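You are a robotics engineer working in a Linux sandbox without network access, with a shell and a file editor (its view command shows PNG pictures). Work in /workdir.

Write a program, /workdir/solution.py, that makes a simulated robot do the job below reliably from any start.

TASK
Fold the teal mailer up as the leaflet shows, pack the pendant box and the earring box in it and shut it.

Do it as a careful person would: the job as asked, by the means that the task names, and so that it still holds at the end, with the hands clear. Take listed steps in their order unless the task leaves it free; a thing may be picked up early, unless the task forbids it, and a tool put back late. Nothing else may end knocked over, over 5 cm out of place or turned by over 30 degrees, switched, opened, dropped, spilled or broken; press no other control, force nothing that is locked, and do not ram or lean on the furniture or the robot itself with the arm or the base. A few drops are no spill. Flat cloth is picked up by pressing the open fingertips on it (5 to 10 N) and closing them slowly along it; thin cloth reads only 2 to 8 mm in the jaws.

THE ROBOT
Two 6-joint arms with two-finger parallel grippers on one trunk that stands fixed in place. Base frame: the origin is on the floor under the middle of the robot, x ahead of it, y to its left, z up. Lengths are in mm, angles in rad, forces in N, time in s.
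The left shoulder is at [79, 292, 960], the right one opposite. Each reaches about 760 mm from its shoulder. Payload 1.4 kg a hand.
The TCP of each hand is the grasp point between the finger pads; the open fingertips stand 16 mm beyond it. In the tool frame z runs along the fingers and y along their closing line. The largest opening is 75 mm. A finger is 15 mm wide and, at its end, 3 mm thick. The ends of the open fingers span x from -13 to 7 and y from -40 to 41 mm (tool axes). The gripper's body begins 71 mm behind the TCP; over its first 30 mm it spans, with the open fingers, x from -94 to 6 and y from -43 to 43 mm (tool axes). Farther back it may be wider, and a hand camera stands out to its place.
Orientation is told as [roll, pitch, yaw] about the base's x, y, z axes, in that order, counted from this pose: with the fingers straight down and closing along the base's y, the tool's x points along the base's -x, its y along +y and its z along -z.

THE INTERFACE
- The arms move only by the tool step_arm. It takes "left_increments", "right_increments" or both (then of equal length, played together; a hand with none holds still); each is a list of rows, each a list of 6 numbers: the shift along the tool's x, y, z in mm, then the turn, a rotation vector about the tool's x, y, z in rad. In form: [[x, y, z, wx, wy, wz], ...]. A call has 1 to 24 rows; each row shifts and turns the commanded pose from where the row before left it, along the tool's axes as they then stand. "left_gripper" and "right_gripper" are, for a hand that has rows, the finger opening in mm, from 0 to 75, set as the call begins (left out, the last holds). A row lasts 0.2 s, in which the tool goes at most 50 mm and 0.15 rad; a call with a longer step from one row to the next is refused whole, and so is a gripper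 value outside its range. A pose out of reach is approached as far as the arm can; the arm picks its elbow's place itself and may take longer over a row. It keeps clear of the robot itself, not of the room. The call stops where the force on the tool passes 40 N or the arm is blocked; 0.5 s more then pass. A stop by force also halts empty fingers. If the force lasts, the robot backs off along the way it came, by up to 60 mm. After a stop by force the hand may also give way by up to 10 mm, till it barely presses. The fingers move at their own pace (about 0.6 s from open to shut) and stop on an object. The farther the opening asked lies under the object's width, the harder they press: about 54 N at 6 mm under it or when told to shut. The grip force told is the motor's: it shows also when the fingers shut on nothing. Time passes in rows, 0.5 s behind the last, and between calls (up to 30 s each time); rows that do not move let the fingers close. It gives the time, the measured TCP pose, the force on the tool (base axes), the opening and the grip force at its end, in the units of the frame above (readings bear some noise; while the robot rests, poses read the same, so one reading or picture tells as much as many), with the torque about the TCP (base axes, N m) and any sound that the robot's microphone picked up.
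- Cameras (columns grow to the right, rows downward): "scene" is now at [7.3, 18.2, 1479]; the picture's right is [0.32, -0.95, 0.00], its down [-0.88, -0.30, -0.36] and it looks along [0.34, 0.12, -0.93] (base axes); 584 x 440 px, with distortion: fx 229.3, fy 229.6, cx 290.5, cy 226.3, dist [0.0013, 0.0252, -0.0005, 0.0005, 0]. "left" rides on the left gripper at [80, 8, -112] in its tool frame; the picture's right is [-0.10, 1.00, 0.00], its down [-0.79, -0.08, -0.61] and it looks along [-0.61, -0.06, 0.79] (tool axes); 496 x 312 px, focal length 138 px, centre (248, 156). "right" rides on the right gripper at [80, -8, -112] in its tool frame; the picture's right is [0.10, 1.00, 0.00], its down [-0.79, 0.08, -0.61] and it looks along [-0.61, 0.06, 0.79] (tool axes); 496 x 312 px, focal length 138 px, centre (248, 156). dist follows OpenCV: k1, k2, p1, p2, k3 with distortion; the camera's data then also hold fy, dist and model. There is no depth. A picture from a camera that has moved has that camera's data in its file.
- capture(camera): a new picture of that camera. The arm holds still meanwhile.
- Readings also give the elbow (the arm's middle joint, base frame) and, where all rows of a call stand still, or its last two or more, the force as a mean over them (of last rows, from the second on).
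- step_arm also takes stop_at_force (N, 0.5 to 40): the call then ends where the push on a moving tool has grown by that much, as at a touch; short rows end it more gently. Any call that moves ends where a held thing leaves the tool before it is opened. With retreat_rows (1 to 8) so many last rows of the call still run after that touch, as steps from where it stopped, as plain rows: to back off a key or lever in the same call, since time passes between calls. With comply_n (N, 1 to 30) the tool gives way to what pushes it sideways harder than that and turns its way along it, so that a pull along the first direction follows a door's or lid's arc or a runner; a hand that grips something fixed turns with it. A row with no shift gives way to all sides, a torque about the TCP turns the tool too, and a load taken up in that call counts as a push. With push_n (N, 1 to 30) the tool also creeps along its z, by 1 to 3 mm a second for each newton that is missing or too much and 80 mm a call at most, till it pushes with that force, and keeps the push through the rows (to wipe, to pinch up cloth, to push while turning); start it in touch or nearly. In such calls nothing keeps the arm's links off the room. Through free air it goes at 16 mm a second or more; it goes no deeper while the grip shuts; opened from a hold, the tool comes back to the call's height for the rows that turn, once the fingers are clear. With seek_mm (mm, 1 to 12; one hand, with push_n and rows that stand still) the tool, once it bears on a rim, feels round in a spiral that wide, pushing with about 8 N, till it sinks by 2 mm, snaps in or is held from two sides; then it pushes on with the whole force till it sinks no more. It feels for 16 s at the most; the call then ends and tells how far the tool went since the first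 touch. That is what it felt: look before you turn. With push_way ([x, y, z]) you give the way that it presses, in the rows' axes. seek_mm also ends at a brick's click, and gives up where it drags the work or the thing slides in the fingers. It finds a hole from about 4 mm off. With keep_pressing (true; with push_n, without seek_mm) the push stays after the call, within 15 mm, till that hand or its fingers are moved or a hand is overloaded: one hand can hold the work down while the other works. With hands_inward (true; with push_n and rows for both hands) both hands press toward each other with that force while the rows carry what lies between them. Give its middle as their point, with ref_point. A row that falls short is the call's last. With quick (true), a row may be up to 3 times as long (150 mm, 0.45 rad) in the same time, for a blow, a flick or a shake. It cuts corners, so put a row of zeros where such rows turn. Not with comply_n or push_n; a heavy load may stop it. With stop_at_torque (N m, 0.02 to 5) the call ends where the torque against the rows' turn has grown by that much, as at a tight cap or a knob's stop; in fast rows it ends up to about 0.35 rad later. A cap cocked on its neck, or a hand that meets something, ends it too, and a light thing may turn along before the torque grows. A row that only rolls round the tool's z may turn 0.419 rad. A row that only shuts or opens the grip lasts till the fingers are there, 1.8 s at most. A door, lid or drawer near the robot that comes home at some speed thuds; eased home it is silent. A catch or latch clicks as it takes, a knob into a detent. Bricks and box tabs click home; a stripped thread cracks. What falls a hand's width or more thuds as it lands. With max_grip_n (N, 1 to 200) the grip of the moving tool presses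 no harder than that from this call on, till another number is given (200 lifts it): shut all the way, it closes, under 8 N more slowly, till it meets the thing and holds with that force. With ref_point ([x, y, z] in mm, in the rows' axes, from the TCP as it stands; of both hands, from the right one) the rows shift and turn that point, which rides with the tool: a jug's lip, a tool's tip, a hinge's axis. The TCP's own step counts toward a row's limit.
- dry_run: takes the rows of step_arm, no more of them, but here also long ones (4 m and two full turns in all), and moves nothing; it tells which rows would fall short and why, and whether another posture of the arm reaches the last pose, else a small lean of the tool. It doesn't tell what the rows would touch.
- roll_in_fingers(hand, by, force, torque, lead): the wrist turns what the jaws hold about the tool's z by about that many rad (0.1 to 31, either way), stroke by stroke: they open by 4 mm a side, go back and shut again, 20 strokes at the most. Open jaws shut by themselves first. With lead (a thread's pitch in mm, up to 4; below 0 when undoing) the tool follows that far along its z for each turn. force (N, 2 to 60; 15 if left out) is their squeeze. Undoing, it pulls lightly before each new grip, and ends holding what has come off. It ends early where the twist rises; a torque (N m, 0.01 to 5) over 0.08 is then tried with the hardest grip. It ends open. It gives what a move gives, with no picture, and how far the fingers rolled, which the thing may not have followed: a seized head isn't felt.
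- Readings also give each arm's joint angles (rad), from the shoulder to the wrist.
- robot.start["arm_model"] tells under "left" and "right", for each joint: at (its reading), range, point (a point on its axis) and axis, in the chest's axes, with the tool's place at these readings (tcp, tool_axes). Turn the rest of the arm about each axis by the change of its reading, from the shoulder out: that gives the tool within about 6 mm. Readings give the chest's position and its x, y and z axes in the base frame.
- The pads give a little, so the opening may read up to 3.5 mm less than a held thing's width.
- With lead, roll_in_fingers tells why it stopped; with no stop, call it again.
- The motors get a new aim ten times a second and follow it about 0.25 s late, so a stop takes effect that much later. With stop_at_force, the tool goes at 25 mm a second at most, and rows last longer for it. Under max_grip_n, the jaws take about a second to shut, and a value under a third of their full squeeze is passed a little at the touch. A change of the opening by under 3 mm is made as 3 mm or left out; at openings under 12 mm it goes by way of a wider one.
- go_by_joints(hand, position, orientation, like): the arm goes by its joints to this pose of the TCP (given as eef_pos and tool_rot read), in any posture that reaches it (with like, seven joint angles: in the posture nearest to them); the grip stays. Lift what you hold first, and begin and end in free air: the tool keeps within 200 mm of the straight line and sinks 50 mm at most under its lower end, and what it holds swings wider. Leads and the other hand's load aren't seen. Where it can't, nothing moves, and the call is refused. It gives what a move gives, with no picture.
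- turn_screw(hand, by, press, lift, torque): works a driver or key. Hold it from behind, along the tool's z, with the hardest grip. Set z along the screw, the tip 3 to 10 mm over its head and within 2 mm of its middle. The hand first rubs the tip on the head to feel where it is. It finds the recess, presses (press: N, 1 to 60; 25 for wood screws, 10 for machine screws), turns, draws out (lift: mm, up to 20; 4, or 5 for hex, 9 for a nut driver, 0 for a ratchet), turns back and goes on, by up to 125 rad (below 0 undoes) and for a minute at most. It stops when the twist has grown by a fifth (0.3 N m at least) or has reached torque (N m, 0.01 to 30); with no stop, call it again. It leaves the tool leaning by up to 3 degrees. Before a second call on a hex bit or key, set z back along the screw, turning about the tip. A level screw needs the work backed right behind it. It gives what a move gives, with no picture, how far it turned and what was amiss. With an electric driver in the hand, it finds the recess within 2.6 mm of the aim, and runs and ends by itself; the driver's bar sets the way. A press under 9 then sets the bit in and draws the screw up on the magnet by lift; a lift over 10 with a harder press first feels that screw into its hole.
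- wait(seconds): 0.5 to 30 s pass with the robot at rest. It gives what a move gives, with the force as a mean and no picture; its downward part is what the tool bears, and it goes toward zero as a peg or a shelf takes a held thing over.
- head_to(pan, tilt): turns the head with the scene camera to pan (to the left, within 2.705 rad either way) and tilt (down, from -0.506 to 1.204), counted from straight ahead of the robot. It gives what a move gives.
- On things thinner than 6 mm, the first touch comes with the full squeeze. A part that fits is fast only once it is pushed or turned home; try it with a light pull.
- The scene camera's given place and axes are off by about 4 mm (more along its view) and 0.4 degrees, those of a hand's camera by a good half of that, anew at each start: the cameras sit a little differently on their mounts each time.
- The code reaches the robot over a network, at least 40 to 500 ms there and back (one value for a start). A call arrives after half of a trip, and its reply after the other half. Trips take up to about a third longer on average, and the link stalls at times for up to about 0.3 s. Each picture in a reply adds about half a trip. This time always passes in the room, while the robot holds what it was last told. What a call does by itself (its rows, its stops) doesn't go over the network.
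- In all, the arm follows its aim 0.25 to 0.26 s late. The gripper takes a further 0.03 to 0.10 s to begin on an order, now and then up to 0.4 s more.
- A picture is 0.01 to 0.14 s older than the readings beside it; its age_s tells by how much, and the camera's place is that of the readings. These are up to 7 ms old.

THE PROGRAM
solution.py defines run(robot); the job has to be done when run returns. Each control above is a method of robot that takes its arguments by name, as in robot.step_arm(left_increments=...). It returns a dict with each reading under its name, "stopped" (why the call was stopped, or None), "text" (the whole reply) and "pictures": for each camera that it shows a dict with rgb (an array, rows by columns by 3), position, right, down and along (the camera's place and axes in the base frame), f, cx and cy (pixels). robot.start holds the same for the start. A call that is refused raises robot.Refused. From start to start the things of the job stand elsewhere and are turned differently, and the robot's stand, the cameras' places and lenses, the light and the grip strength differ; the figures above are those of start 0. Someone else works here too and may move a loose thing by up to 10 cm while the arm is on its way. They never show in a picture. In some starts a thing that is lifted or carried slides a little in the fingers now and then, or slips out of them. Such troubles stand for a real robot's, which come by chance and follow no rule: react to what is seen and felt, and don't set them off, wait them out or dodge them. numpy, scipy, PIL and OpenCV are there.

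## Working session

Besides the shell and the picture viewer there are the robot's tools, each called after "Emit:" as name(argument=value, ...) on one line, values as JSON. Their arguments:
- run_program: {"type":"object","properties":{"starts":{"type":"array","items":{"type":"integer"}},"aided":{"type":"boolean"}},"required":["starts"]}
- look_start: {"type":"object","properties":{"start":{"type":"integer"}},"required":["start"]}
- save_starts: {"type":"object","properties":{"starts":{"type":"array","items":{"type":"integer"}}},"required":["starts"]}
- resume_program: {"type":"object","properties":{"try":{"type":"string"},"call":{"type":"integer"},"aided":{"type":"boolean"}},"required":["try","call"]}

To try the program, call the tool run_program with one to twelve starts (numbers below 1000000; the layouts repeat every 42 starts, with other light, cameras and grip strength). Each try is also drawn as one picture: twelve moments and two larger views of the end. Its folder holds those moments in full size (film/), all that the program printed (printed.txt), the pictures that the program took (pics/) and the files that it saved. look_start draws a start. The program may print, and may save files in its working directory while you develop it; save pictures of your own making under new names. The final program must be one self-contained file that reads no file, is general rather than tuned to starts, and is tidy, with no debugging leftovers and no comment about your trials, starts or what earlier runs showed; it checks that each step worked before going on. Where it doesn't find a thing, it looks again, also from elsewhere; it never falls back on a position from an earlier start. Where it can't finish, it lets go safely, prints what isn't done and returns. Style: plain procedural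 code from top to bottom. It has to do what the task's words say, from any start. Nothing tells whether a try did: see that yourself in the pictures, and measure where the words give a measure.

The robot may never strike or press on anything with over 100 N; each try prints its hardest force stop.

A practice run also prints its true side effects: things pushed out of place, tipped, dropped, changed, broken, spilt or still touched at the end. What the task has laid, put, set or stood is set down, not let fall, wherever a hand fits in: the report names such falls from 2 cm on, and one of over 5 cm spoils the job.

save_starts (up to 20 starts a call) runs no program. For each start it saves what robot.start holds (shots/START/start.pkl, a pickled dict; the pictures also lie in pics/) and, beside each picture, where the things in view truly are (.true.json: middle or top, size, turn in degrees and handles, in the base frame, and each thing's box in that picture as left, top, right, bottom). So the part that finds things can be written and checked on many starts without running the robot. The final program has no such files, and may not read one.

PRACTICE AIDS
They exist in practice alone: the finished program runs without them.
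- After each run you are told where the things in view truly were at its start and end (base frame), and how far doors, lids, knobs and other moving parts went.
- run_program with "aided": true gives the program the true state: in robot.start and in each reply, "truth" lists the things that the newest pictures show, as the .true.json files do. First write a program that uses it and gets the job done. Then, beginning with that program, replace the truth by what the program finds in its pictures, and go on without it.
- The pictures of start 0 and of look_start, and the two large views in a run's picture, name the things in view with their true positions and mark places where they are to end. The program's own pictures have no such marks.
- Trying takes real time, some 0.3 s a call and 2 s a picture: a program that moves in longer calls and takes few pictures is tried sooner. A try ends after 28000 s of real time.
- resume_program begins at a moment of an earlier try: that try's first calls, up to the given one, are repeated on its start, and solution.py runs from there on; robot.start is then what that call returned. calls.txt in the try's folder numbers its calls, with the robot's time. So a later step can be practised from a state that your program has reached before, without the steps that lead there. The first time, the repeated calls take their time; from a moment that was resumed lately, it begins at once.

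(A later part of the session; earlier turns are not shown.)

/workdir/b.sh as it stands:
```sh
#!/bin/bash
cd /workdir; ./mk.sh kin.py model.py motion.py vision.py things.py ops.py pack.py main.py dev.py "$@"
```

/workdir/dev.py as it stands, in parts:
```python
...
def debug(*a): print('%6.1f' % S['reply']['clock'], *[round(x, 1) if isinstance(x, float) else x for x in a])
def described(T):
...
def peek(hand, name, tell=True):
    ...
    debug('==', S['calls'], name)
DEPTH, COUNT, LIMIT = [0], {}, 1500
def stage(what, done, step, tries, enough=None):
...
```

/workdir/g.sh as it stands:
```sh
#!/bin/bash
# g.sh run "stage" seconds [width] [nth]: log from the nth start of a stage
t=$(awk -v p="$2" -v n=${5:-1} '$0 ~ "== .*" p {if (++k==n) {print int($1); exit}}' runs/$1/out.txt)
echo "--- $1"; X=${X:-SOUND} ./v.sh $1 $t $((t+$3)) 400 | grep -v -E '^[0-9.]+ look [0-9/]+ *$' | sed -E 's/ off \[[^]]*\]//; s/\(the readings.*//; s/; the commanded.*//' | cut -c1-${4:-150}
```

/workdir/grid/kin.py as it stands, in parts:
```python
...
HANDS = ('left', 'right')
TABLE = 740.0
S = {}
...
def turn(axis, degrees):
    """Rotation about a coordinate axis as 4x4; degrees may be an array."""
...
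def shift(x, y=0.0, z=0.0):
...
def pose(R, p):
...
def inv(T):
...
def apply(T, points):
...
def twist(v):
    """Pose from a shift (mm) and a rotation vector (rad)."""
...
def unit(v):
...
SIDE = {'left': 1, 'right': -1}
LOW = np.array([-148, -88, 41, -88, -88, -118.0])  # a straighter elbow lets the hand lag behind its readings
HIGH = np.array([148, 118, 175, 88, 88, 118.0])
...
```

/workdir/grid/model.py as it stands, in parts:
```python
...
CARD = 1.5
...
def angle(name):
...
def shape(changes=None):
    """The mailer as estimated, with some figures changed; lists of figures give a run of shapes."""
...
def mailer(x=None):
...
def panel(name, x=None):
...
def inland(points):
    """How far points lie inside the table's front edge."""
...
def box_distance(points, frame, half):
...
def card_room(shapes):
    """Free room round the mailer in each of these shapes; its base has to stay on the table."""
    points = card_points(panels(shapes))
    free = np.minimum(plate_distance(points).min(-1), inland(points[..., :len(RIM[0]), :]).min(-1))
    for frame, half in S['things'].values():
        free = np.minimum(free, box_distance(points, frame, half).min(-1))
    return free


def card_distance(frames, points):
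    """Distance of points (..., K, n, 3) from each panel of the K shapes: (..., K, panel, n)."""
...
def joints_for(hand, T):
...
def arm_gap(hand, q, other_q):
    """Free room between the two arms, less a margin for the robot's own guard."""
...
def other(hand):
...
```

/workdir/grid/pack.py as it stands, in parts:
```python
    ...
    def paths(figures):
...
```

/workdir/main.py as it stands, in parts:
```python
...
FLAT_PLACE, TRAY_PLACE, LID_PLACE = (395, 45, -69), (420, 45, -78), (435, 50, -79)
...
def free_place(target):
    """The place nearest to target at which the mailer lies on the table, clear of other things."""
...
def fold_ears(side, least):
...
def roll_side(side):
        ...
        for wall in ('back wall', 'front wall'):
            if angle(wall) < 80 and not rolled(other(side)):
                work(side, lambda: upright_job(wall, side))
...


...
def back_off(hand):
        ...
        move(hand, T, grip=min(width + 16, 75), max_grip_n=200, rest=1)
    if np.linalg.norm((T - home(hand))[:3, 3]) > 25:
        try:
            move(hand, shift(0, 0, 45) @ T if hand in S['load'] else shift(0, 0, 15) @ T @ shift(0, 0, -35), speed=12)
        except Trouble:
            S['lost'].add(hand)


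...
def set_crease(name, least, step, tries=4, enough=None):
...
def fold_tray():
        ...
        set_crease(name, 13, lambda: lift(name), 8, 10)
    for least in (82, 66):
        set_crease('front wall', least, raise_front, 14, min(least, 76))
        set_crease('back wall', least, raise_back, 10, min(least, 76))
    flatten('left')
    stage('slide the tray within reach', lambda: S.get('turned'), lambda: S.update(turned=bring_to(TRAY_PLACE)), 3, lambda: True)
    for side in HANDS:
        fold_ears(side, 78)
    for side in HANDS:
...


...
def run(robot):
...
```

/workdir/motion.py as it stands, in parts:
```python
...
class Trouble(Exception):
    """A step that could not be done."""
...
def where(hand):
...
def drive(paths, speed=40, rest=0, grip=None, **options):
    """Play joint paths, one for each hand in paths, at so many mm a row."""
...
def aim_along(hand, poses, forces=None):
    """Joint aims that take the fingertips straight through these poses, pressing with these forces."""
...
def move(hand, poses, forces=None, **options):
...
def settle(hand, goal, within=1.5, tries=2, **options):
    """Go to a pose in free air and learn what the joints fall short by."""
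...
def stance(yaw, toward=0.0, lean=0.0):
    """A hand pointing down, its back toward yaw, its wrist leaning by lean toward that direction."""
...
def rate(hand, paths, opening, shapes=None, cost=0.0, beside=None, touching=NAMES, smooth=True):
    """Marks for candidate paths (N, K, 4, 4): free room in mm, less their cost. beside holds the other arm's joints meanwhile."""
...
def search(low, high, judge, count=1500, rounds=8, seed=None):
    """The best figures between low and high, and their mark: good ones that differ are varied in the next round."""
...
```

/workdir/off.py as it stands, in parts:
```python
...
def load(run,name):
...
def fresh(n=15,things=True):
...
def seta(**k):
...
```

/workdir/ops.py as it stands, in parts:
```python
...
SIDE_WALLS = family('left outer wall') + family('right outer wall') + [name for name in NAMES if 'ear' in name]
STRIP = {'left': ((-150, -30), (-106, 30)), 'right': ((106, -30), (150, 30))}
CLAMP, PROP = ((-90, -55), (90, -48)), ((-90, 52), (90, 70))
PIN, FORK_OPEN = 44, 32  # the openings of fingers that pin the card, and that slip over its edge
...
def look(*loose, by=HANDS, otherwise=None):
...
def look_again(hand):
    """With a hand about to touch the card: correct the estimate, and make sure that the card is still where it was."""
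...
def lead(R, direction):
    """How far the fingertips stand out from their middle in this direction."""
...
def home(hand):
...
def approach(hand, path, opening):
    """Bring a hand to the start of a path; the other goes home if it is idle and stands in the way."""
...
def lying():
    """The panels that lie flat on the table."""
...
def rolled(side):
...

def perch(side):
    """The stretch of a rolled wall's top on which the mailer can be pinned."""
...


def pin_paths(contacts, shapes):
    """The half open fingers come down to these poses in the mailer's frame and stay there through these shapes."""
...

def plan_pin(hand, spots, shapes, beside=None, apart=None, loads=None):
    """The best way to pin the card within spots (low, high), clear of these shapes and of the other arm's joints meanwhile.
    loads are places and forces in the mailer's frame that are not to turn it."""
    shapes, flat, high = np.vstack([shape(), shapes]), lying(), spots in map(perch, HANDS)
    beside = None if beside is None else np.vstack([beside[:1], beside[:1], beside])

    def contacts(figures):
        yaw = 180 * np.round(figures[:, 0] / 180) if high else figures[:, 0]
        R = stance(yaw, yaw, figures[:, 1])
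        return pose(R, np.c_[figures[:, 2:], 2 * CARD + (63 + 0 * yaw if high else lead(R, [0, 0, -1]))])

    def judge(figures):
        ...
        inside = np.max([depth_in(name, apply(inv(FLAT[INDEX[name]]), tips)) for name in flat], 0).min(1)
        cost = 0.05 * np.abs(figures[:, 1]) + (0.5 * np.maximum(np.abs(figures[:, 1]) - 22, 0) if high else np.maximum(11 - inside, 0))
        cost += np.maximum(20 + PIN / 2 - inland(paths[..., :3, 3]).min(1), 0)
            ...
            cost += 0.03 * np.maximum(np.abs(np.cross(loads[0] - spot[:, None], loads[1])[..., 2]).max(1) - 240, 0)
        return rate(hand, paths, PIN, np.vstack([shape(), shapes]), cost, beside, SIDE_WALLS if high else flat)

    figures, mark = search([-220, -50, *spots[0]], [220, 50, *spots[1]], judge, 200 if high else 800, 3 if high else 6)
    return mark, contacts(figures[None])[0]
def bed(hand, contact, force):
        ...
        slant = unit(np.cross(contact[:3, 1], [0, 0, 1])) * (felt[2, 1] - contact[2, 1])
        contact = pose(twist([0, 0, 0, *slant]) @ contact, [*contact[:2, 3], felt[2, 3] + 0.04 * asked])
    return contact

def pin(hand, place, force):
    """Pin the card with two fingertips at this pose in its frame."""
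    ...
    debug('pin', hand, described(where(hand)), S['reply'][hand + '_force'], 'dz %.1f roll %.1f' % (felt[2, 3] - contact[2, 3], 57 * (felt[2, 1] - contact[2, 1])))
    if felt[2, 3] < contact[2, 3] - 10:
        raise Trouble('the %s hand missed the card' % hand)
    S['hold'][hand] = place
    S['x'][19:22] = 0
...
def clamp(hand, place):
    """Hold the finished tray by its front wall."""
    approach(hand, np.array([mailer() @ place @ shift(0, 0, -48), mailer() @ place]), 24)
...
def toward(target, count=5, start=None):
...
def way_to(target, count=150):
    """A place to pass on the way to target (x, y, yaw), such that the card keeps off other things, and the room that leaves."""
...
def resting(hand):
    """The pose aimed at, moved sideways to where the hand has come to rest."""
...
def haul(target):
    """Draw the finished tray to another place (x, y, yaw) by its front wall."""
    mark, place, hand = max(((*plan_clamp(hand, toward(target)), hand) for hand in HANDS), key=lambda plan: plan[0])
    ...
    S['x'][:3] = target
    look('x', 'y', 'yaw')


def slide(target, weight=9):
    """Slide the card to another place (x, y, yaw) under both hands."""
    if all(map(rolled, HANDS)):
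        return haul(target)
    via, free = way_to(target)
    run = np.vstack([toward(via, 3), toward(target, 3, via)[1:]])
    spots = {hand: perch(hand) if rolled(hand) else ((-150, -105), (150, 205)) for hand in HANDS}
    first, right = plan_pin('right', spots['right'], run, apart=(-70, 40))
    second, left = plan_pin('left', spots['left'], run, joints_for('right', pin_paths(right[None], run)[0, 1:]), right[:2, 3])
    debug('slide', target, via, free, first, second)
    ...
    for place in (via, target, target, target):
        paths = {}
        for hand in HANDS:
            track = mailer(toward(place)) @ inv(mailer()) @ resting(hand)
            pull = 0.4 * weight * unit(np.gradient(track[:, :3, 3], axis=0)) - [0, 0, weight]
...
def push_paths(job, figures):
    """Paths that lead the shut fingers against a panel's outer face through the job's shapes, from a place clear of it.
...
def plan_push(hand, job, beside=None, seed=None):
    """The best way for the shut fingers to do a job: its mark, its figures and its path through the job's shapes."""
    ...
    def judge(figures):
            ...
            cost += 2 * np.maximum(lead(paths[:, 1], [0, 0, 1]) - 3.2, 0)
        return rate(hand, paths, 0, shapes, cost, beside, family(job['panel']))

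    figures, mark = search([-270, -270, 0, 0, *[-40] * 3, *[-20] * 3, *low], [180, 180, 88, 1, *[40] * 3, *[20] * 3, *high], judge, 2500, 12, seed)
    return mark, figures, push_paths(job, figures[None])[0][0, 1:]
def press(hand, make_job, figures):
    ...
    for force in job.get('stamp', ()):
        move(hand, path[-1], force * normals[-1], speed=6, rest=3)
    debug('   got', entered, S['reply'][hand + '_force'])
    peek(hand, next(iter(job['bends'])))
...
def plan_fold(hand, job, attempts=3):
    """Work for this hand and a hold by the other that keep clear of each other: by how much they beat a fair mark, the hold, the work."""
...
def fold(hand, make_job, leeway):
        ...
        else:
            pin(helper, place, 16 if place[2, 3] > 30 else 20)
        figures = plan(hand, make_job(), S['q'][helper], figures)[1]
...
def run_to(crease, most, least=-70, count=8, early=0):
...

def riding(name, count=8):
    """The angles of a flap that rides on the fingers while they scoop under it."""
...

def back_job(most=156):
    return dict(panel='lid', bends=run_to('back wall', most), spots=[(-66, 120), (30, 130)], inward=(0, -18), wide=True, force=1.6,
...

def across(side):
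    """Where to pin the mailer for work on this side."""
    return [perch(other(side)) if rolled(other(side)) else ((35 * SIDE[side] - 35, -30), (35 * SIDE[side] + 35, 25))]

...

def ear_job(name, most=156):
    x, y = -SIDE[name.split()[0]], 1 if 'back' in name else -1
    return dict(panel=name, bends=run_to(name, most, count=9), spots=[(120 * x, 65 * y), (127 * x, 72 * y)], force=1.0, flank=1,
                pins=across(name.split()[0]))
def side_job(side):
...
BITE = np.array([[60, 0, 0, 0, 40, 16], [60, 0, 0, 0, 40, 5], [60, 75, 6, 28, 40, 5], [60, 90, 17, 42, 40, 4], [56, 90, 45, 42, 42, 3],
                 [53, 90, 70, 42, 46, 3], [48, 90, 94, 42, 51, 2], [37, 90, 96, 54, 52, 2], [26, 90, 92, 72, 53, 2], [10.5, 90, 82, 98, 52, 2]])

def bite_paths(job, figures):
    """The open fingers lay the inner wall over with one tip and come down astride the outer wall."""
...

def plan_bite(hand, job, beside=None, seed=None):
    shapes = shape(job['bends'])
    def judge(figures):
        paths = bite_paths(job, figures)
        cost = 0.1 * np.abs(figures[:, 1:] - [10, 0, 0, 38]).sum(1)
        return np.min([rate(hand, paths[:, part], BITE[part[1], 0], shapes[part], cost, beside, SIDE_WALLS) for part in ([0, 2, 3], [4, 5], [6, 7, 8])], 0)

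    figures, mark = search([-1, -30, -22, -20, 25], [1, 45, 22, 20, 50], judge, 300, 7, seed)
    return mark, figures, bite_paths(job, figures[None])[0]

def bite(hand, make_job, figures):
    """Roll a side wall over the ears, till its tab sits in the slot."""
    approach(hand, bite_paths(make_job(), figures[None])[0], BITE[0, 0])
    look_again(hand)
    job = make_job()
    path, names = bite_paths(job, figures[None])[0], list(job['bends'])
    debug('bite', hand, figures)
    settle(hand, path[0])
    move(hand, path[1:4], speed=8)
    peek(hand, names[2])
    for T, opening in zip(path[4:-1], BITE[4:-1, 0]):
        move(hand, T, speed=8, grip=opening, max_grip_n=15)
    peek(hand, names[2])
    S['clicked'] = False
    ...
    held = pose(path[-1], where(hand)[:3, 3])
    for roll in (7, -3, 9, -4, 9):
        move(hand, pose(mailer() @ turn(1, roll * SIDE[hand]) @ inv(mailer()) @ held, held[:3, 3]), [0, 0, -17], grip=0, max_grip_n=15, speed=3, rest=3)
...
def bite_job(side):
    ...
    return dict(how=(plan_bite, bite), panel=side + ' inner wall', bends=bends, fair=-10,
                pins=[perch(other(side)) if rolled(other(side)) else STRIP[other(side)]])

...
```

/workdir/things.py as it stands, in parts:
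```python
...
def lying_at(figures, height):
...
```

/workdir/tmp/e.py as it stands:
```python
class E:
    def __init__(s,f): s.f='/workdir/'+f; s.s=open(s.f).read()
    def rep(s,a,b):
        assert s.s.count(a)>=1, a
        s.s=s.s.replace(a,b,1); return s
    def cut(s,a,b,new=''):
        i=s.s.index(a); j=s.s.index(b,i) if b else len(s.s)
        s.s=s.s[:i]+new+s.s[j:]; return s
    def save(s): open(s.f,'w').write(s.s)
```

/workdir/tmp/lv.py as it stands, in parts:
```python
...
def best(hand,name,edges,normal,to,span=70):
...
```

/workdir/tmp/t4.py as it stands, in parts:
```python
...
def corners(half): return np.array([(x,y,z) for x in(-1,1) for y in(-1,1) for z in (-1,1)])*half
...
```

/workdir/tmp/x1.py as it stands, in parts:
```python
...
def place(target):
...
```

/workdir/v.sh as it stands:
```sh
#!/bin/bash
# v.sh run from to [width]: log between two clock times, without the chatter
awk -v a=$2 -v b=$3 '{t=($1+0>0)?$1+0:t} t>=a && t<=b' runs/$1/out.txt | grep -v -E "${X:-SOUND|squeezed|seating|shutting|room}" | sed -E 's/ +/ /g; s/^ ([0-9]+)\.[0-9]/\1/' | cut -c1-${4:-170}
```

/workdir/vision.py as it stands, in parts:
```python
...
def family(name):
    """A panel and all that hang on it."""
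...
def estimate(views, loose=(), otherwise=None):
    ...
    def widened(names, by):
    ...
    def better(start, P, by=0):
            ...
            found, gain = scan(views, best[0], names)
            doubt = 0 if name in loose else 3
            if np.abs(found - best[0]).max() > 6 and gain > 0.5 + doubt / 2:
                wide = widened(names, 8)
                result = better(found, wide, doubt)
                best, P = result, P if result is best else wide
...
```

```bash
cd /workdir; for s in 17 81 43; do echo "-- $s"; awk '/bite left/{n++} n>=2' runs/083_start$s/out.txt | grep -E "bite|peek|stopped|squeezed" | sed -E 's/\(the readings.*one//' | cut -c1-170 | head -13; done
```

```text
-- 17
 933.1 bite left [  0.4   9.8 -14.4  -0.2  37.6]
         peek lfe 87 low 80 lwt 46 liw 70
         peek lfe 89 low 89 lwt 65 liw 98
 948.3 squeezed 8.6 35.0 (-93 -13 12|y90 l11>-90) [1.6, -1.4, -0.7]
         peek lwt 69 liw 111
         peek low 90 lwt 74 liw 106
         peek lwt 76 liw 104
 959.0 stopped: stopped in row 6 (left hand): the held thing left the tool; the commanded pose is now the measured one [] [-0.9, -1.1, 3.5] [0.7, -0.6, 8.6]
         peek lwt 68 liw 112
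         peek lwt 72 liw 108 row 2 at 413,40,745,-72 t2
 977.2 bite left [ 1.  16.6 -0.1 -0.1 39.1]
         peek bw 86 lfe 87 low 79 lwt 32 liw 81 llw -8
 985.2 stopped: stopped in row 6 (left hand): the held thing left the tool; the commanded pose is now the measured one [] [1.9, 1.1, 2.0] [1.0, 1.2, 9.6]
-- 81
1059.1 bite left [ 0.2 12.7 -7.2  0.6 35.2]
         peek lfe 89 low 78 lwt 45 liw 70
         peek bw 79 low 89 lwt 64 liw 99
1073.4 squeezed 8.5 36.8 (-93 -5 13|y90 l13>-87) [-2.6, 1.0, -0.4]
         peek liw 116
         peek lwt 65
         peek lwt 63
         peek at 419,46,743,-79 t1
1098.9 bite left [ 0.4 13.3 -2.7  0.2 37.7]
         peek bw 86 l -9 lfe 89 low 80 lwt 15 liw 97 llw -10
1108.6 stopped: stopped in row 4 (left hand): the force on the tool passed its limit at 47 N  [] [-1.6, 3.4, 19.2] [-0.9, -0.8, 5.8]
1145.5 bite left [ 0.4 12.6 -0.5 -0.1 38.2]
         peek lfe 89 low 87 lwt 24 liw 73
-- 43
 975.9 bite left [ 0.7 13.6 -1.3 -1.2 38.3]
         peek bw 84 low 78 lwt 30 liw 83 llw -9
 986.3 stopped: stopped in row 5 (left hand): the held thing left the tool; the commanded pose is now the measured one [] [-1.6, 1.3, 3.8] [1.2, -0.4, 5.6]
 991.8 stopped: stopped in row 4 (left hand): the force on the tool passed its limit at 44 N  [] [-1.2, 1.3, 18.6] [-0.3, -3.1, 10.8]
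         peek bw 93
1069.1 bite left [ 1.  10.2 -4.5  0.5 37.2]
         peek lfe 89 low 87 lwt 17 liw 78
         peek low 90 lwt 38 liw 124
1089.2 squeezed 8.6 31.7 (-92 -6 13|y90 l10>-88) [1.0, -1.3, -0.6]
         peek lwt 58 liw 122
         peek lwt 60 liw 120
         peek at 421,45,743,-76 t1
1120.1 bite left [ 1.  11.3 -1.5 -1.  38.5]
```

```bash
cd /workdir
cd tmp; python3 - <<'E'
from e import E
o=E('ops.py')
o.cut('def perch(side):','def pin_paths')
o.rep("""    shapes, flat, high = np.vstack([shape(), shapes]), lying(), spots in map(perch, HANDS)
""","""    shapes, flat = np.vstack([shape(), shapes]), lying()
""")
o.rep("""        yaw = 180 * np.round(figures[:, 0] / 180) if high else figures[:, 0]
        R = stance(yaw, yaw, figures[:, 1])
        return pose(R, np.c_[figures[:, 2:], 2 * CARD + (63 + 0 * yaw if high else lead(R, [0, 0, -1]))])
""","""        R = stance(figures[:, 0], figures[:, 0], figures[:, 1])
        return pose(R, np.c_[figures[:, 2:], 2 * CARD + lead(R, [0, 0, -1])])
""")
o.rep("(0.5 * np.maximum(np.abs(figures[:, 1]) - 22, 0) if high else np.maximum(11 - inside, 0))","0.15 * np.maximum(np.abs(figures[:, 1]) - 30, 0) + np.maximum(11 - inside, 0)")
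o.rep("cost, beside, SIDE_WALLS if high else flat)","cost, beside, flat)")
o.rep("judge, 200 if high else 800, 3 if high else 6)","judge, 800, 6)")
o.rep("""        contact = pose(twist([0, 0, 0, *slant]) @ contact, [*contact[:2, 3], felt[2, 3] + 0.04 * asked])
""","""        contact = pose(twist([0, 0, 0, *slant]) @ contact, apply(contact, [0, 0, (inv(contact) @ felt)[2, 3] - 0.04 * asked]))
""")
o.rep("""    if felt[2, 3] < contact[2, 3] - 10:
        raise Trouble('the %s hand missed the card' % hand)
""","")
o.rep("pin(helper, place, 16 if place[2, 3] > 30 else 20)","pin(helper, place, 21)")
# slide
o.rep("    if all(map(rolled, HANDS)):\n        return haul(target)","    if S['latched']:\n        return haul(target)")
o.rep("""    spots = {hand: perch(hand) if rolled(hand) else ((-150, -105), (150, 205)) for hand in HANDS}
    first, right = plan_pin('right', spots['right'], run, apart=(-70, 40))
    second, left = plan_pin('left', spots['left'], run,""","""    first, right = plan_pin('right', ANYWHERE, run, apart=(-70, 40))
    second, left = plan_pin('left', ANYWHERE, run,""")
o.rep("CLAMP, PROP = ((-90, -55), (90, -48)), ((-90, 52), (90, 70))","CLAMP, PROP, ANYWHERE = ((-90, -55), (90, -48)), ((-90, 52), (90, 70)), ((-150, -105), (150, 205))")
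o.cut("        paths = {}\n        for hand in HANDS:\n            track","        look('x', 'y', 'yaw')\n        if np.linalg","""        run = toward(place, 7)
        tracks = {hand: mailer(run) @ inv(mailer()) @ resting(hand) for hand in HANDS}
        q = {hand: joints_for(hand, tracks[hand]) for hand in HANDS}
        spare = np.min([arm_gap('left', q['left'], q['right']) - 8, *[np.minimum(q[hand] - LOW, HIGH - q[hand]).min(1) - 2 for hand in HANDS]], 0)
        count = np.cumprod(spare >= min(spare[0], 0)).sum()
        if count < 2:
            break
        pulls = {hand: 0.4 * weight * unit(np.gradient(tracks[hand][:count, :3, 3], axis=0)) - [0, 0, weight] for hand in HANDS}
        drive({hand: aim_along(hand, tracks[hand][:count], pulls[hand]) for hand in HANDS}, speed=14)
        S['x'][:3] = run[count - 1, :3]
""")
o.rep('"""Draw the finished tray to another place','"""Draw the tray to another place')
o.rep('"""Hold the finished tray by its front wall."""','"""Hold the tray by its front wall."""')
# pushes
o.rep("cost, beside, family(job['panel']))\n\n    figures, mark = search([-270","cost, beside, job.get('touching', family(job['panel'])))\n\n    figures, mark = search([-270")
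o.rep("""        move(hand, path[-1], force * normals[-1], speed=6, rest=3)
""","""        if np.linalg.norm(S['reply'][hand + '_force']) < 25:
            move(hand, path[-1], [0, 0, -force], speed=6, rest=3)
            debug('   stamp', force, described(where(hand)), S['reply'][hand + '_force'])
            if force > 10: peek(hand, next(iter(job['bends'])))
""")
o.rep("""def riding(name""",'''def overbend(wall, most, *run):
    """The run of a wall that is bent far over; the side walls, which lie flat, turn its ears back meanwhile."""
    bends = run_to(wall, most, *run)
    back = np.interp(bends[wall], [134, 146, 160], [0, -22, -73])
    return bends | {ear: np.minimum(angle(ear), back) for ear in family(wall) if 'ear' in ear}


def riding(name''')
o.cut("def back_job","def across",'''def back_job(most=159):
    return dict(panel='lid', bends=overbend('back wall', most), spots=[(-62, 120), (30, 128)], inward=(0, -26), wide=True, force=1.6,
                touching=['lid', 'back wall'], stamp=(8, 17, 25), pins=[STRIP['right']])


def front_job(most=158):
    job = dict(panel='front wall', force=2.2, touching=['front wall'], stamp=(8, 17, 23), pins=[((-60, 0), (60, 24))])
    if angle('front wall') > 45:
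        return job | dict(bends=overbend('front wall', most, 0, 10), spots=[(24, -102), (60, -98)], entry=(0, -12, -4))
    return job | dict(bends=overbend('front wall', most, 8, 10, 4), spots=[(24, -109), (60, -109)], inward=(0, 7), soon=2.5, flank=10,
                      entry=(0, -17, 6), under=60, snug=1.3 * (np.arange(10) < 3))


def upright_job(wall, side):
    job = dict(panel=wall, bends=run_to(wall, 94, count=4), force=1.2, fair=-2, pins=[STRIP[other(side)]])
    if 'back' in wall:
        return job | dict(spots=[(-75, 90), (75, 136)], wide=True)
    return job | dict(spots=[(-75, -100), (75, -90)])


''')
o.rep("""    return [perch(other(side)) if rolled(other(side)) else ((35""","""    return [CLAMP if rolled(other(side)) else ((35""")
o.rep('"""Where to pin the mailer for work on this side."""','"""Where to hold the mailer for work on this side."""')
o.rep("pins=[perch(other(side)) if rolled(other(side)) else STRIP[other(side)]])","pins=[CLAMP if rolled(other(side)) else STRIP[other(side)]])")
o.rep("def ear_job(name, most=156):","def ear_job(name, most=153):")
o.rep("spots=[(120 * x, 65 * y), (127 * x, 72 * y)]","spots=[(122 * x, 64 * y), (128 * x, 69 * y)]")
# bite
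o.cut("def bite_paths","def plan_bite",'''# To seat the tab: how far the hand rolls inward as it presses down, and how hard it grips meanwhile.
SEATING = [(7, 15), (-3, 8), (10, 22), (-4, 7), (13, 30), (-4, 6), (15, 38), (0, 6), (9, 12)]


def bite_paths(job, figures):
    """The open fingers lay the inner wall over with one tip and come down astride the outer wall.
    Where the inner wall hangs over already, the other tip has to raise the outer wall. Also gives the openings."""
    x, shapes = -SIDE[job['panel'].split()[0]], shape(job['bends'])
    way, ahead, y, swing, roll = figures.T[:, :, None]
    early = np.array([1, 1, 1, 1, 0.6, 0.3, 0, 0, 0, 0])
    R = mailer() @ turn(1, x * roll * early) @ turn(2, swing * early) @ turn(0, ahead) @ stance(90 * np.sign(way))
    tips = (panel(job['panel'], shapes) @ shift(BITE[:, 4], x * y, -BITE[:, 5]))[..., :3, 3]
    outward, wall = -R[..., :3, 1] * np.sign(way)[..., None] * x, panel(job['panel'].replace('inner', 'outer'), shapes)
    span = (((wall[:, :3, 3] - tips) * wall[:, :3, 2]).sum(-1) - CARD) / (outward * wall[:, :3, 2]).sum(-1)
    openings = np.clip(span + np.r_[12, 4, np.zeros(8)] + 999 * (angle(job['panel']) < 42), BITE[-1, 0], BITE[:, 0])
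    return pose(R, tips + outward * openings[..., None] / 2), openings


''')
o.rep("""        paths = bite_paths(job, figures)
        cost = 0.1 * np.abs(figures[:, 1:] - [10, 0, 0, 38]).sum(1)
        return np.min([rate(hand, paths[:, part], BITE[part[1], 0],""","""        paths, openings = bite_paths(job, figures)
        cost = 0.1 * np.abs(figures[:, 1:] - [10, 0, 0, 38]).sum(1)
        return np.min([rate(hand, paths[:, part], openings[:, part[1]].mean(),""")
o.rep("return mark, figures, bite_paths(job, figures[None])[0]","return mark, figures, bite_paths(job, figures[None])[0][0]")
o.rep("""    approach(hand, bite_paths(make_job(), figures[None])[0], BITE[0, 0])
    look_again(hand)
    job = make_job()
    path, names = bite_paths(job, figures[None])[0], list(job['bends'])
    debug('bite', hand, figures)
    settle(hand, path[0])
    move(hand, path[1:4], speed=8)
    peek(hand, names[2])
    for T, opening in zip(path[4:-1], BITE[4:-1, 0]):
        move(hand, T, speed=8, grip=opening, max_grip_n=15)
""","""    (path,), (openings,) = bite_paths(make_job(), figures[None])
    approach(hand, path, openings[0])
    look_again(hand)
    job = make_job()
    (path,), (openings,) = bite_paths(job, figures[None])
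    names = list(job['bends'])
    debug('bite', hand, figures, openings)
    settle(hand, path[0])
    for T, opening in zip(path[1:-1], openings[1:-1]):
        move(hand, T, speed=8, grip=None if abs(opening - S['opening'][hand]) < 1 else opening, max_grip_n=15)
        if T is path[3] or np.allclose(T, path[3]): peek(hand, names[2])
""")
o.cut("    for roll in (7, -3, 9, -4, 9):","        peek(hand, names[2])\n        if S['clicked']","""    for roll, grip in SEATING:
        held[2, 3] = np.clip(where(hand)[2, 3] + 2, TABLE + 11, held[2, 3])
        move(hand, pose(mailer() @ turn(1, roll * SIDE[hand]) @ inv(mailer()) @ held, held[:3, 3]), [0, 0, -17], grip=0, max_grip_n=grip, speed=3, rest=3)
        debug('seating', roll, grip, S['reply'][hand + '_width'], S['reply'][hand + '_grasp_force'], described(where(hand)), S['reply'][hand + '_force'])
""")
o.save()
m=E('model.py')
m.rep("""        free = np.minimum(free, box_distance(points, frame, half).min(-1))
    return free


def card_distance""","""        gaps = box_distance(points, frame, half)
        free = np.minimum(free, gaps.min(-1) + np.clip(gaps, -2, 0).sum(-1))
    return free


def card_distance""").save()
E('vision.py').rep("            doubt = 0 if name in loose else 3\n            if np.abs(found - best[0]).max() > 6 and gain > 0.5 + doubt / 2:\n                wide = widened(names, 8)\n                result = better(found, wide, doubt)",
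"            jump = np.abs(found - best[0]).max()\n            if jump > 6 and gain > (0.5 if name in loose else 2):\n                wide = widened(names, 8)\n                result = better(found, wide, 0 if name in loose else 3 + 0.3 * jump)").save()
a=E('main.py')
a.rep("if angle(wall) < 80 and not rolled(other(side)):","if angle(wall) < 88 and not rolled(other(side)):")
a.rep("""    for least in (82, 66):
        set_crease('front wall', least, raise_front, 14, min(least, 76))
        set_crease('back wall', least, raise_back, 10, min(least, 76))
""","""    for wall, step in (('front wall', raise_front), ('back wall', raise_back)):
        set_crease(wall, 72, step, 14)
        set_crease(wall, 85, step, 2, 72)
    set_crease('front wall', 62, raise_front)
""")
a.rep("fold_ears(side, 78)","fold_ears(side, 76)")
a.rep("""    if np.linalg.norm((T - home(hand))[:3, 3]) > 25:
        try:
            move(hand, shift(0, 0, 45) @ T if hand in S['load'] else shift(0, 0, 15) @ T @ shift(0, 0, -35), speed=12)
""","""    if np.linalg.norm((T - home(hand))[:3, 3]) > 25:
        goal = shift(0, 0, 45) @ T if hand in S['load'] else shift(0, 0, 15) @ T @ shift(0, 0, -35)
        crowded = arm_gap(hand, joints_for(hand, goal), S['q'][other(hand)]) < 5
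        try:
            move(hand, shift(0, 45 * SIDE[hand] * crowded) @ goal, speed=30 if crowded else 12)
""")
a.save()
E('dev.py').rep('{}, 1500','{}, 1800').save()
E
cd ..; ./b.sh; python3 -c "import solution"; ls runs/083_start17/state* | tr '\n' ' ' | sed 's/runs.083_start17.state_//g; s/.pkl//g'; grep "==" runs/083_start47/out.txt | tail -22
```

```text
0 117 135 153 171 199 221 246 27 276 292 329 356 384 447 462 495 594 61 627 653 695 755 788 80 813 875 900 98  475.2 == 276 fold the back wall
 530.0 == 296 fold the back wall
 587.5 == 315 fold the back wall
 660.5 == 342 flatten the left lid wing
 686.3 == 357 slide the tray within reach
 732.6 == 393 slide the tray within reach
 732.6 == 393 fold the left back ear
 775.7 == 417 fold the left front ear
 820.5 == 443 fold the right back ear
 880.4 == 472 fold the right front ear
 908.4 == 488 roll the left wall
 968.5 == 522 roll the left wall
1085.1 == 595 roll the right wall
1139.0 == 628 roll the right wall
1192.0 == 663 find the boxes
1208.6 == 672 pack the boxes
1240.2 == 692 pack the boxes
1273.1 == 712 fold the tuck flap
1319.9 == 735 fold the left lid wing
1345.3 == 751 fold the right lid wing
1405.2 == 778 shut the lid
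1467.5 == 820 take the hands clear
```

```bash
cd /workdir; export OMP_NUM_THREADS=1 OPENBLAS_NUM_THREADS=1; cat > tmp/t1.py <<'E'
import sys; sys.path.insert(0,'/workdir')
from off import *
import time
def ld(run,name): S.update(pickle.load(open(f'/workdir/runs/{run}/state_{name}.pkl','rb'))); S['reply']={'clock':0,'text':''}
def pf(tag,hand,job):
    t=time.time(); ops.debug=lambda *a: out.append(a[-1]); out=[]
    m,place,fig=plan_fold(hand,job,2)
    print(tag,S['x'][:3].round(),'%.0f'%m,out,described(mailer()@place) if place is not None else '','%.0fs'%(time.time()-t),flush=True); return place,fig
if __name__=='__main__':
  for place in ((420,45,-78),(393,74,-86),(425,41,-87),(410,40,-68),(440,20,-75)):
    ld('083_start47',595); S['x'][:3]=place; pf('side',  'right',side_job('right'))
    ld('083_start47',628); S['x'][:3]=place; pf('bite',  'right',bite_job('right'))
    ld('083_start47',522); S['x'][:3]=place; seta(bw=72,fw=76); pf('upb','left',upright_job('back wall','left')); pf('upf','left',upright_job('front wall','left'))
E
python3 tmp/t1.py
```

```text
side [420.  45. -78.] -19 ['work -20 pin 15', 'work -17 pin 14'] (-58 -53 34|y-0 l14>-170) 10s
bite [420.  45. -78.] 5 ['work -104 pin 13', 'work -5 pin 13'] (-41 -52 41|y-0 l38>-180) 7s
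upb [420.  45. -78.] 9 ['work 7 pin 14'] (130 -19 3|y14 l2>14) 3s
upf [420.  45. -78.] 16 ['work 14 pin 14'] (129 4 3|y-4 l5>-4) 3s
side [393.  74. -86.] 4 ['work 6 pin 15'] (-63 -53 34|y-0 l3>-111) 6s
bite [393.  74. -86.] 5 ['work -105 pin 12', 'work -5 pin 13'] (-36 -52 43|y-0 l44>-180) 7s
upb [393.  74. -86.] 6 ['work 4 pin 14'] (132 -16 3|y9 l2>9) 3s
upf [393.  74. -86.] 13 ['work 13 pin 11'] (145 19 7|y179 l36>-1) 6s
side [425.  41. -87.] 1 ['work 3 pin 15'] (-65 -53 34|y0 l3>-93) 5s
bite [425.  41. -87.] 5 ['work -93 pin 13', 'work -5 pin 13'] (-34 -52 44|y-0 l44>-180) 7s
upb [425.  41. -87.] -1 ['work -3 pin 13', 'work -5 pin 14'] (131 1 5|y7 l18>7) 6s
upf [425.  41. -87.] 15 ['work 14 pin 13'] (135 12 4|y-3 l9>-3) 3s
side [410.  40. -68.] -22 ['work -22 pin 15', 'work -20 pin 14'] (-59 -53 34|y-0 l11>-167) 9s
bite [410.  40. -68.] 5 ['work -110 pin 13', 'work -5 pin 13'] (-41 -52 42|y-0 l38>-180) 7s
upb [410.  40. -68.] 12 ['work 10 pin 14'] (126 -7 4|y-3 l12>-3) 3s
upf [410.  40. -68.] 16 ['work 14 pin 14'] (133 -4 3|y-8 l1>172) 3s
side [440.  20. -75.] -30 ['work -29 pin 15', 'work -28 pin 15'] (-61 -53 34|y-0 l8>-162) 9s
bite [440.  20. -75.] 5 ['work -102 pin 13', 'work -5 pin 14'] (-42 -52 41|y-0 l37>-180) 7s
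upb [440.  20. -75.] 7 ['work 5 pin 13'] (131 -21 4|y26 l7>-154) 3s
upf [440.  20. -75.] 11 ['work 14 pin 9'] (120 19 6|y-167 l35>13) 3s
```

```bash
cd /workdir; export OMP_NUM_THREADS=1 OPENBLAS_NUM_THREADS=1; cat > tmp/t2.py <<'E'
from t1 import *
for place in ((420,45,-78),(410,40,-68),(410,70,-78)):
    ld('083_start47',595); S['x'][:3]=place; job=side_job('right'); m,f,path=plan_push('right',job)
    print(place,'%.0f'%m,described(path[0]),why('right',path,shape(job['bends'])))
E
cd tmp; python3 t2.py; cd ..; for s in 71 8 32; do ./g.sh 083_start$s "roll the right wall" 60 130 1 | grep -E "plan|slide|push|---" | head -8; done;  grep -h "slide \[" runs/083_start*/out.txt | wc -l
```

```text
(420, 45, -78) -19 (176 -25 7|y93 l57>-22) table 8 card 0(riw step 7 ball 36 h20) plate 99 joint4 33(step 0) leaflet 316 board 14
(410, 40, -68) -19 (177 -13 7|y101 l56>-18) table 8 card -1(riw step 0 ball 48 h38) plate 140 joint4 31(step 1) leaflet 265 board 2
(410, 70, -78) -4 (177 -19 7|y81 l61>-38) table 8 card 2(riw step 0 ball 52 h50) plate 97 joint4 26(step 7) leaflet 282 board 19
--- 083_start71
952 plan right right outer wall work 7 pin 14
981 push right (176 6 5|y73 l61>-16) (149 6 43|y56 l57>-0) (98 6 52|y45 l41>-22)
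998 plan right right inner wall work -64, same pin
998 plan right right inner wall work -5 pin 13
--- 083_start8
933 plan right right outer wall work 7 pin 14
956 push right (176 4 5|y62 l62>-30) (148 4 44|y85 l61>-32) (98 4 53|y73 l53>-47)
970 plan right right inner wall work -38, same pin
970 plan right right inner wall work -4 pin 14
--- 083_start32
1379.0 plan right right outer wall work 9 pin 14
1403.4 push right (177 1 5|y72 l58>-11) (148 1 45|y77 l51>-25) (99 1 53|y47 l23>-46)
1420.3 plan right right inner wall work -6, same pin
60
```

```bash
cd /workdir; export OMP_NUM_THREADS=1 OPENBLAS_NUM_THREADS=1; cat > tmp/t2.py <<'E'
from t1 import *
for place in ((395,45,-69),(400,78,-62),(360,62,-71),(420,30,-75),(380,20,-60)):
    ld('083_start47',315); S['x'][:3]=place; seta(bw=45); job=back_job(); p,f=pf('back','left',job); path=push_paths(job,f[None])[0][0,1:]; print('    ',described(path[0]),described(path[-1]),why('left',path,shape(job['bends'])))
    for a in (16,80):
        ld('083_start47',315); S['x'][:3]=place; seta(bw=0,fw=a); job=front_job(); p,f=pf('front%d'%a,'right',job); path=push_paths(job,f[None])[0][0,1:]; print('    ',described(path[0]),described(path[-1]),why('right',path,shape(job['bends'])))
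E
cd tmp; python3 t2.py
```

```text
back [395.  45. -69.] -4 ['work -4 pin 3', 'work -2 pin 2'] (136 -18 5|y18 l23>18) 11s
     (-62 112 46|y84 l64>152) (-62 8 22|y54 l24>154) table 22 card 4(llw step 0 ball 37 h28) plate 88 joint3 15(step 2) leaflet 147 board 215
front16 [395.  45. -69.] 2 ['work 4 pin 8'] (-59 22 6|y99 l33>99) 7s
     (55 -112 8|y168 l41>-39) (55 -6 23|y155 l26>-21) table 9 card 1(fw step 0 ball 21 h7) plate 22 joint2 29(step 0) leaflet 326 board 80
front80 [395.  45. -69.] 9 ['work 14 pin 11'] (-59 21 5|y88 l19>88) 14s
     (43 -64 50|y159 l51>-51) (43 -7 23|y137 l35>1) table 25 card 5(fw step 9 ball 13 h2) plate 31 joint2 31(step 0) leaflet 284 board 78
back [400.  78. -62.] -0 ['work 2 pin 2', 'work 1 pin 2'] (134 -11 6|y-11 l28>-11) 12s
     (-53 106 47|y64 l82>156) (-53 11 22|y13 l43>166) table 16 card 4(l step 0 ball 37 h28) plate 101 joint4 5(step 0) leaflet 163 board 251
front16 [400.  78. -62.] 7 ['work 9 pin 10'] (-60 23 6|y94 l30>94) 7s
     (42 -111 7|y180 l38>-47) (42 -6 24|y166 l35>-26) table 9 card 1(fw step 0 ball 21 h7) plate 20 joint5 33(step 4) leaflet 319 board 57
front80 [400.  78. -62.] 5 ['work 14 pin 7'] (-60 24 4|y79 l12>79) 7s
     (42 -65 49|y147 l51>-60) (42 -7 23|y144 l26>-43) table 25 card 4(fw step 0 ball 23 h7) plate 39 joint2 38(step 0) leaflet 329 board 86
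back [360.  62. -71.] -3 ['work -1 pin 1', 'work -2 pin 2'] (138 8 6|y-19 l25>-19) 12s
     (-61 107 47|y63 l81>161) (-61 11 22|y21 l57>128) table 19 card 4(l step 0 ball 31 h20) plate 138 joint4 6(step 0) leaflet 181 board 234
front16 [360.  62. -71.] -16 ['work -35 pin 11', 'work -14 pin 6'] (-38 24 7|y103 l36>103) 21s
     (60 -114 8|y174 l46>-20) (60 -5 22|y-161 l33>-76) table 9 card 1(fw step 1 ball 37 h28) plate 15 joint2 27(step 0) leaflet 383 board 105
front80 [360.  62. -71.] 8 ['work 14 pin 10'] (-60 23 5|y84 l21>84) 14s
     (42 -65 49|y161 l52>-38) (42 -8 24|y150 l39>-14) table 25 card 4(fw step 0 ball 23 h7) plate 27 joint2 29(step 0) leaflet 352 board 95
back [420.  30. -75.] -7 ['work -7 pin -0', 'work -5 pin 3'] (134 -20 5|y20 l23>20) 11s
     (-51 112 49|y83 l80>165) (-51 7 25|y31 l46>-169) table 11 card 2(l step 1 ball 37 h28) plate 112 joint4 6(step 0) leaflet 119 board 195
front16 [420.  30. -75.] 0 ['work 5 pin 2'] (-39 21 6|y119 l34>119) 14s
     (55 -112 7|y165 l39>-46) (55 -6 23|y-175 l48>-92) table 9 card 1(fw step 0 ball 21 h7) plate 16 joint2 29(step 1) leaflet 333 board 98
front80 [420.  30. -75.] 7 ['work 15 pin 9'] (-60 23 4|y86 l10>86) 14s
     (42 -64 47|y171 l46>-48) (42 -9 23|y164 l31>-24) table 25 card 5(fw step 9 ball 13 h2) plate 49 joint2 36(step 0) leaflet 323 board 63
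back [380.  20. -60.] 1 ['work 1 pin 2', 'work 3 pin 3'] (136 -19 5|y20 l24>20) 18s
     (-47 110 50|y101 l59>131) (-47 6 22|y81 l32>148) table 14 card 4(l step 0 ball 49 h50) plate 71 joint3 8(step 1) leaflet 155 board 206
front16 [380.  20. -60.] 3 ['work 8 pin 5'] (-59 22 6|y95 l31>95) 7s
     (57 -111 7|y177 l40>-43) (57 -6 23|y148 l28>-3) table 9 card 1(fw step 0 ball 21 h7) plate 14 joint2 24(step 0) leaflet 307 board 57
front80 [380.  20. -60.] 6 ['work 14 pin 8'] (-60 19 6|y92 l35>92) 7s
     (33 -64 50|y175 l45>-57) (33 -7 23|y173 l37>-52) table 25 card 5(fw step 6 ball 13 h2) plate 29 joint2 28(step 0) leaflet 368 board 69
```

```bash
cd /workdir; export OMP_NUM_THREADS=1 OPENBLAS_NUM_THREADS=1; cat > tmp/t3.py <<'E'
from t1 import *
import dev
C=pickle.load(open('/workdir/corners.pkl','rb'))
def layout(n):
    fresh(n); c=C[n]; corner = lying_at(np.array(c), 0); S['edge'] = np.r_[corner[:2, 1], corner[:2, 1] @ c[:2]]; S['things']['wall'] = corner @ shift(300), np.array([300, 2000, 2000])
if __name__=='__main__':
  for n in range(42):
    layout(n); x0=S['x'][:3].copy(); f=free_place(FLAT_PLACE); rf=card_room(shape(dict(zip(('x','y','yaw'),f)))); via,free=way_to(f)
    S['x'][:3]=f; seta(fw=88,bw=88); t=free_place(TRAY_PLACE); rt=card_room(shape(dict(zip(('x','y','yaw'),t))))
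    S['x'][:3]=t; g=min(box_distance(apply(mailer(),[[270,0,8.]]),*th)[0] for th in S['things'].values())
    print(n,x0.round(),'flat',f.round(),'%.0f'%rf,'way %.0f'%free,'tray',t.round(),'%.0f'%rt,'scoop %.0f'%g, 'edge %.0f'%inland(apply(mailer(),[0,0,0.])))
E
cd tmp; python3 t3.py | tr -s ' ' | sed 's/\. / /g; s/\.]/]/g'
```

```text
0 [285 130 -8] flat [375 63 -73] 14 way 0 tray [399 60 -82] 14 scoop 41 edge 203
1 [372 20 -30] flat [395 45 -69] 51 way 2 tray [420 45 -78] 59 scoop 95 edge 152
2 [351 150 -73] flat [396 58 -68] 15 way 0 tray [421 62 -77] 14 scoop -4 edge 246
3 [360 166 -58] flat [395 45 -69] 15 way 0 tray [423 47 -76] 14 scoop 32 edge 242Traceback (most recent call last):
  File "/workdir/tmp/t3.py", line 8, in <module>
    layout(n); x0=S['x'][:3].copy(); f=free_place(FLAT_PLACE); rf=card_room(shape(dict(zip(('x','y','yaw'),f)))); via,free=way_to(f)
    ~~~~~~^^^
  File "/workdir/tmp/t3.py", line 5, in layout
    fresh(n); c=C[n]; corner = lying_at(np.array(c), 0); S['edge'] = np.r_[corner[:2, 1], corner[:2, 1] @ c[:2]]; S['things']['wall'] = corner @ shift(300), np.array([300, 2000, 2000])
                ~^^^
KeyError: 4
```

```bash
cd /workdir; export OMP_NUM_THREADS=1 OPENBLAS_NUM_THREADS=1; cat > tmp/t3.py <<'E'
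from t1 import *
import dev
C=pickle.load(open('/workdir/corners.pkl','rb'))
for d in glob.glob('/workdir/runs/083_start*'):
    n=int(d.split('start')[1])%42; f=sorted(glob.glob(d+'/state_*.pkl'),key=lambda s:int(s.split('_')[-1][:-4]))[1]; C[n]=pickle.load(open(f,'rb'))
def layout(n):
    fresh(n)
    if isinstance(C.get(n),dict): S['edge']=C[n]['edge']; S['things']=dict(C[n]['things'])
    elif n in C:
        c=C[n]; corner = lying_at(np.array(c), 0); S['edge'] = np.r_[corner[:2, 1], corner[:2, 1] @ c[:2]]; S['things']['wall'] = corner @ shift(300), np.array([300, 2000, 2000])
    else:
        e=unit([1,1]); S['edge']=np.r_[e,e@apply(S['things']['leaflet'][0],[0,-164,58])[:2]-462 if 'leaflet' in S['things'] else 200]
if __name__=='__main__':
  for n in range(42):
    layout(n); x0=S['x'][:3].copy(); f=free_place(FLAT_PLACE); rf=card_room(shape(dict(zip(('x','y','yaw'),f)))); via,free=way_to(f)
    S['x'][:3]=f; seta(fw=88,bw=88); t=free_place(TRAY_PLACE); rt=card_room(shape(dict(zip(('x','y','yaw'),t))))
    S['x'][:3]=t; g=min(box_distance(apply(mailer(),[[270,0,8.]]),*th)[0] for th in S['things'].values())
    print(n,'*' if n in C else '',x0.round(),'flat',f.round(),'%.0f'%rf,'way %.0f'%free,'tray',t.round(),'%.0f'%rt,'scoop %.0f'%g, 'edge %.0f'%inland(apply(mailer(),[0,0,0.])),'' if 'board' in S['things'] else 'noboard')
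E
cd tmp; python3 t3.py | tr -s ' ' | sed 's/\. / /g; s/\.]/]/g'
```

```text
0 * [285 130 -8] flat [370 52 -75] 14 way -1 tray [397 71 -82] 15 scoop 34 edge 202 
1 * [372 20 -30] flat [395 45 -69] 53 way 1 tray [420 45 -78] 62 scoop 101 edge 155 
2 * [351 150 -73] flat [396 58 -68] 15 way 0 tray [421 62 -77] 14 scoop -4 edge 246 
3 * [360 166 -58] flat [395 45 -69] 15 way 0 tray [423 47 -76] 14 scoop 32 edge 242 
4 [350 74 -48] flat [395 45 -69] 22 way 0 tray [420 45 -78] 35 scoop 134 edge 129 
5 * [401 195 -84] flat [370 91 -76] 14 way 0 tray [390 73 -86] 14 scoop 25 edge 110 
6 [353 25 -29] flat [389 60 -69] 14 way 0 tray [414 41 -79] 14 scoop 82 edge 122 
7 [350 20 -60] flat [395 45 -69] 26 way 3 tray [420 45 -78] 35 scoop 116 edge 129 
8 * [271 140 -34] flat [334 135 -66] 14 way -0 tray [400 37 -82] 14 scoop 168 edge 132 
9 [311 123 -55] flat [388 75 -72] 14 way 0 tray [411 56 -81] 15 scoop 86 edge 130 
10 [327 35 -63] flat [395 45 -69] 21 way 4 tray [420 45 -78] 31 scoop 80 edge 129 
11 * [251 101 -23] flat [391 61 -68] 13 way 0 tray [420 45 -78] 32 scoop 117 edge 196 
12 [372 84 -42] flat [395 45 -69] 26 way 0 tray [420 45 -78] 35 scoop 103 edge 129 
13 [375 57 -65] flat [395 45 -69] 26 way 0 tray [420 45 -78] 35 scoop 183 edge 129 
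14 * [362 -5 -28] flat [395 45 -69] 14 way 0 tray [416 54 -79] 14 scoop 13 edge 202 
15 [446 45 -75] flat [395 45 -69] 39 way 3 tray [420 45 -78] 60 scoop 137 edge 154 
16 [331 112 -9] flat [385 94 -62] 14 way -0 tray [420 45 -78] 18 scoop 81 edge 129 
17 * [416 91 -36] flat [395 45 -69] 28 way 3 tray [420 45 -78] 37 scoop 105 edge 158 
18 [326 109 -78] flat [387 100 -62] 14 way -0 tray [420 45 -78] 17 scoop 88 edge 129 
19 [351 82 -61] flat [395 45 -69] 18 way 0 tray [420 45 -78] 35 scoop 125 edge 129 
20 * [436 -36 -19] flat [395 45 -69] 102 way 22 tray [420 45 -78] 111 scoop 138 edge 205 
21 [439 67 -11] flat [395 45 -69] 26 way 0 tray [420 45 -78] 35 scoop 87 edge 129 
22 [389 6 -57] flat [395 45 -69] 26 way 0 tray [420 45 -78] 35 scoop 103 edge 129 
23 * [398 44 -64] flat [395 45 -69] 45 way 10 tray [420 45 -78] 62 scoop 133 edge 156 
24 [329 103 -39] flat [394 79 -64] 14 way -3 tray [420 45 -78] 35 scoop 154 edge 129 
25 [305 92 -75] flat [337 120 -80] 13 way 3 tray [378 95 -92] 14 scoop 57 edge 135 
26 [334 66 -80] flat [395 45 -69] 23 way 2 tray [421 47 -78] 14 scoop 54 edge 131 
27 * [492 124 -7] flat [397 61 -69] 14 way 0 tray [422 53 -78] 16 scoop 194 edge 110 
28 [366 82 -67] flat [395 45 -69] 26 way 0 tray [420 45 -78] 35 scoop 126 edge 129 
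29 * [448 69 -51] flat [398 66 -70] 19 way 0 tray [422 51 -78] 17 scoop 121 edge 112 
30 [279 146 -19] flat [333 134 -80] 14 way -12 tray [367 99 -90] 14 scoop 81 edge 130 
31 [373 104 -30] flat [395 45 -69] 26 way -4 tray [420 45 -78] 35 scoop 88 edge 129 
32 * [280 71 -44] flat [335 92 -76] 15 way 0 tray [375 45 -88] 16 scoop 124 edge 178 
33 [357 122 -47] flat [369 68 -66] 14 way 0 tray [420 45 -78] 20 scoop 115 edge 129 
34 * [409 157 -18] flat [405 51 -67] 15 way -3 tray [425 48 -77] 15 scoop 144 edge 108 
35 * [353 47 -57] flat [389 61 -69] 14 way 0 tray [420 45 -78] 38 scoop 80 edge 221 
36 [341 59 -49] flat [395 45 -69] 26 way 0 tray [420 45 -78] 35 scoop 130 edge 129 
37 * [380 134 -12] flat [363 99 -70] 14 way -30 tray [392 84 -82] 18 scoop 110 edge 116 
38 [400 17 -20] flat [391 56 -69] 16 way 0 tray [405 49 -80] 15 scoop 72 edge 121 
39 * [416 74 -62] flat [393 61 -67] 14 way 0 tray [420 45 -78] 55 scoop 144 edge 160 
40 [300 110 -34] flat [369 96 -70] 14 way 0 tray [393 69 -89] 14 scoop 83 edge 126 
41 * [442 131 -74] flat [420 85 -68] 14 way 0 tray [432 92 -74] 15 scoop -0 edge 111 
```

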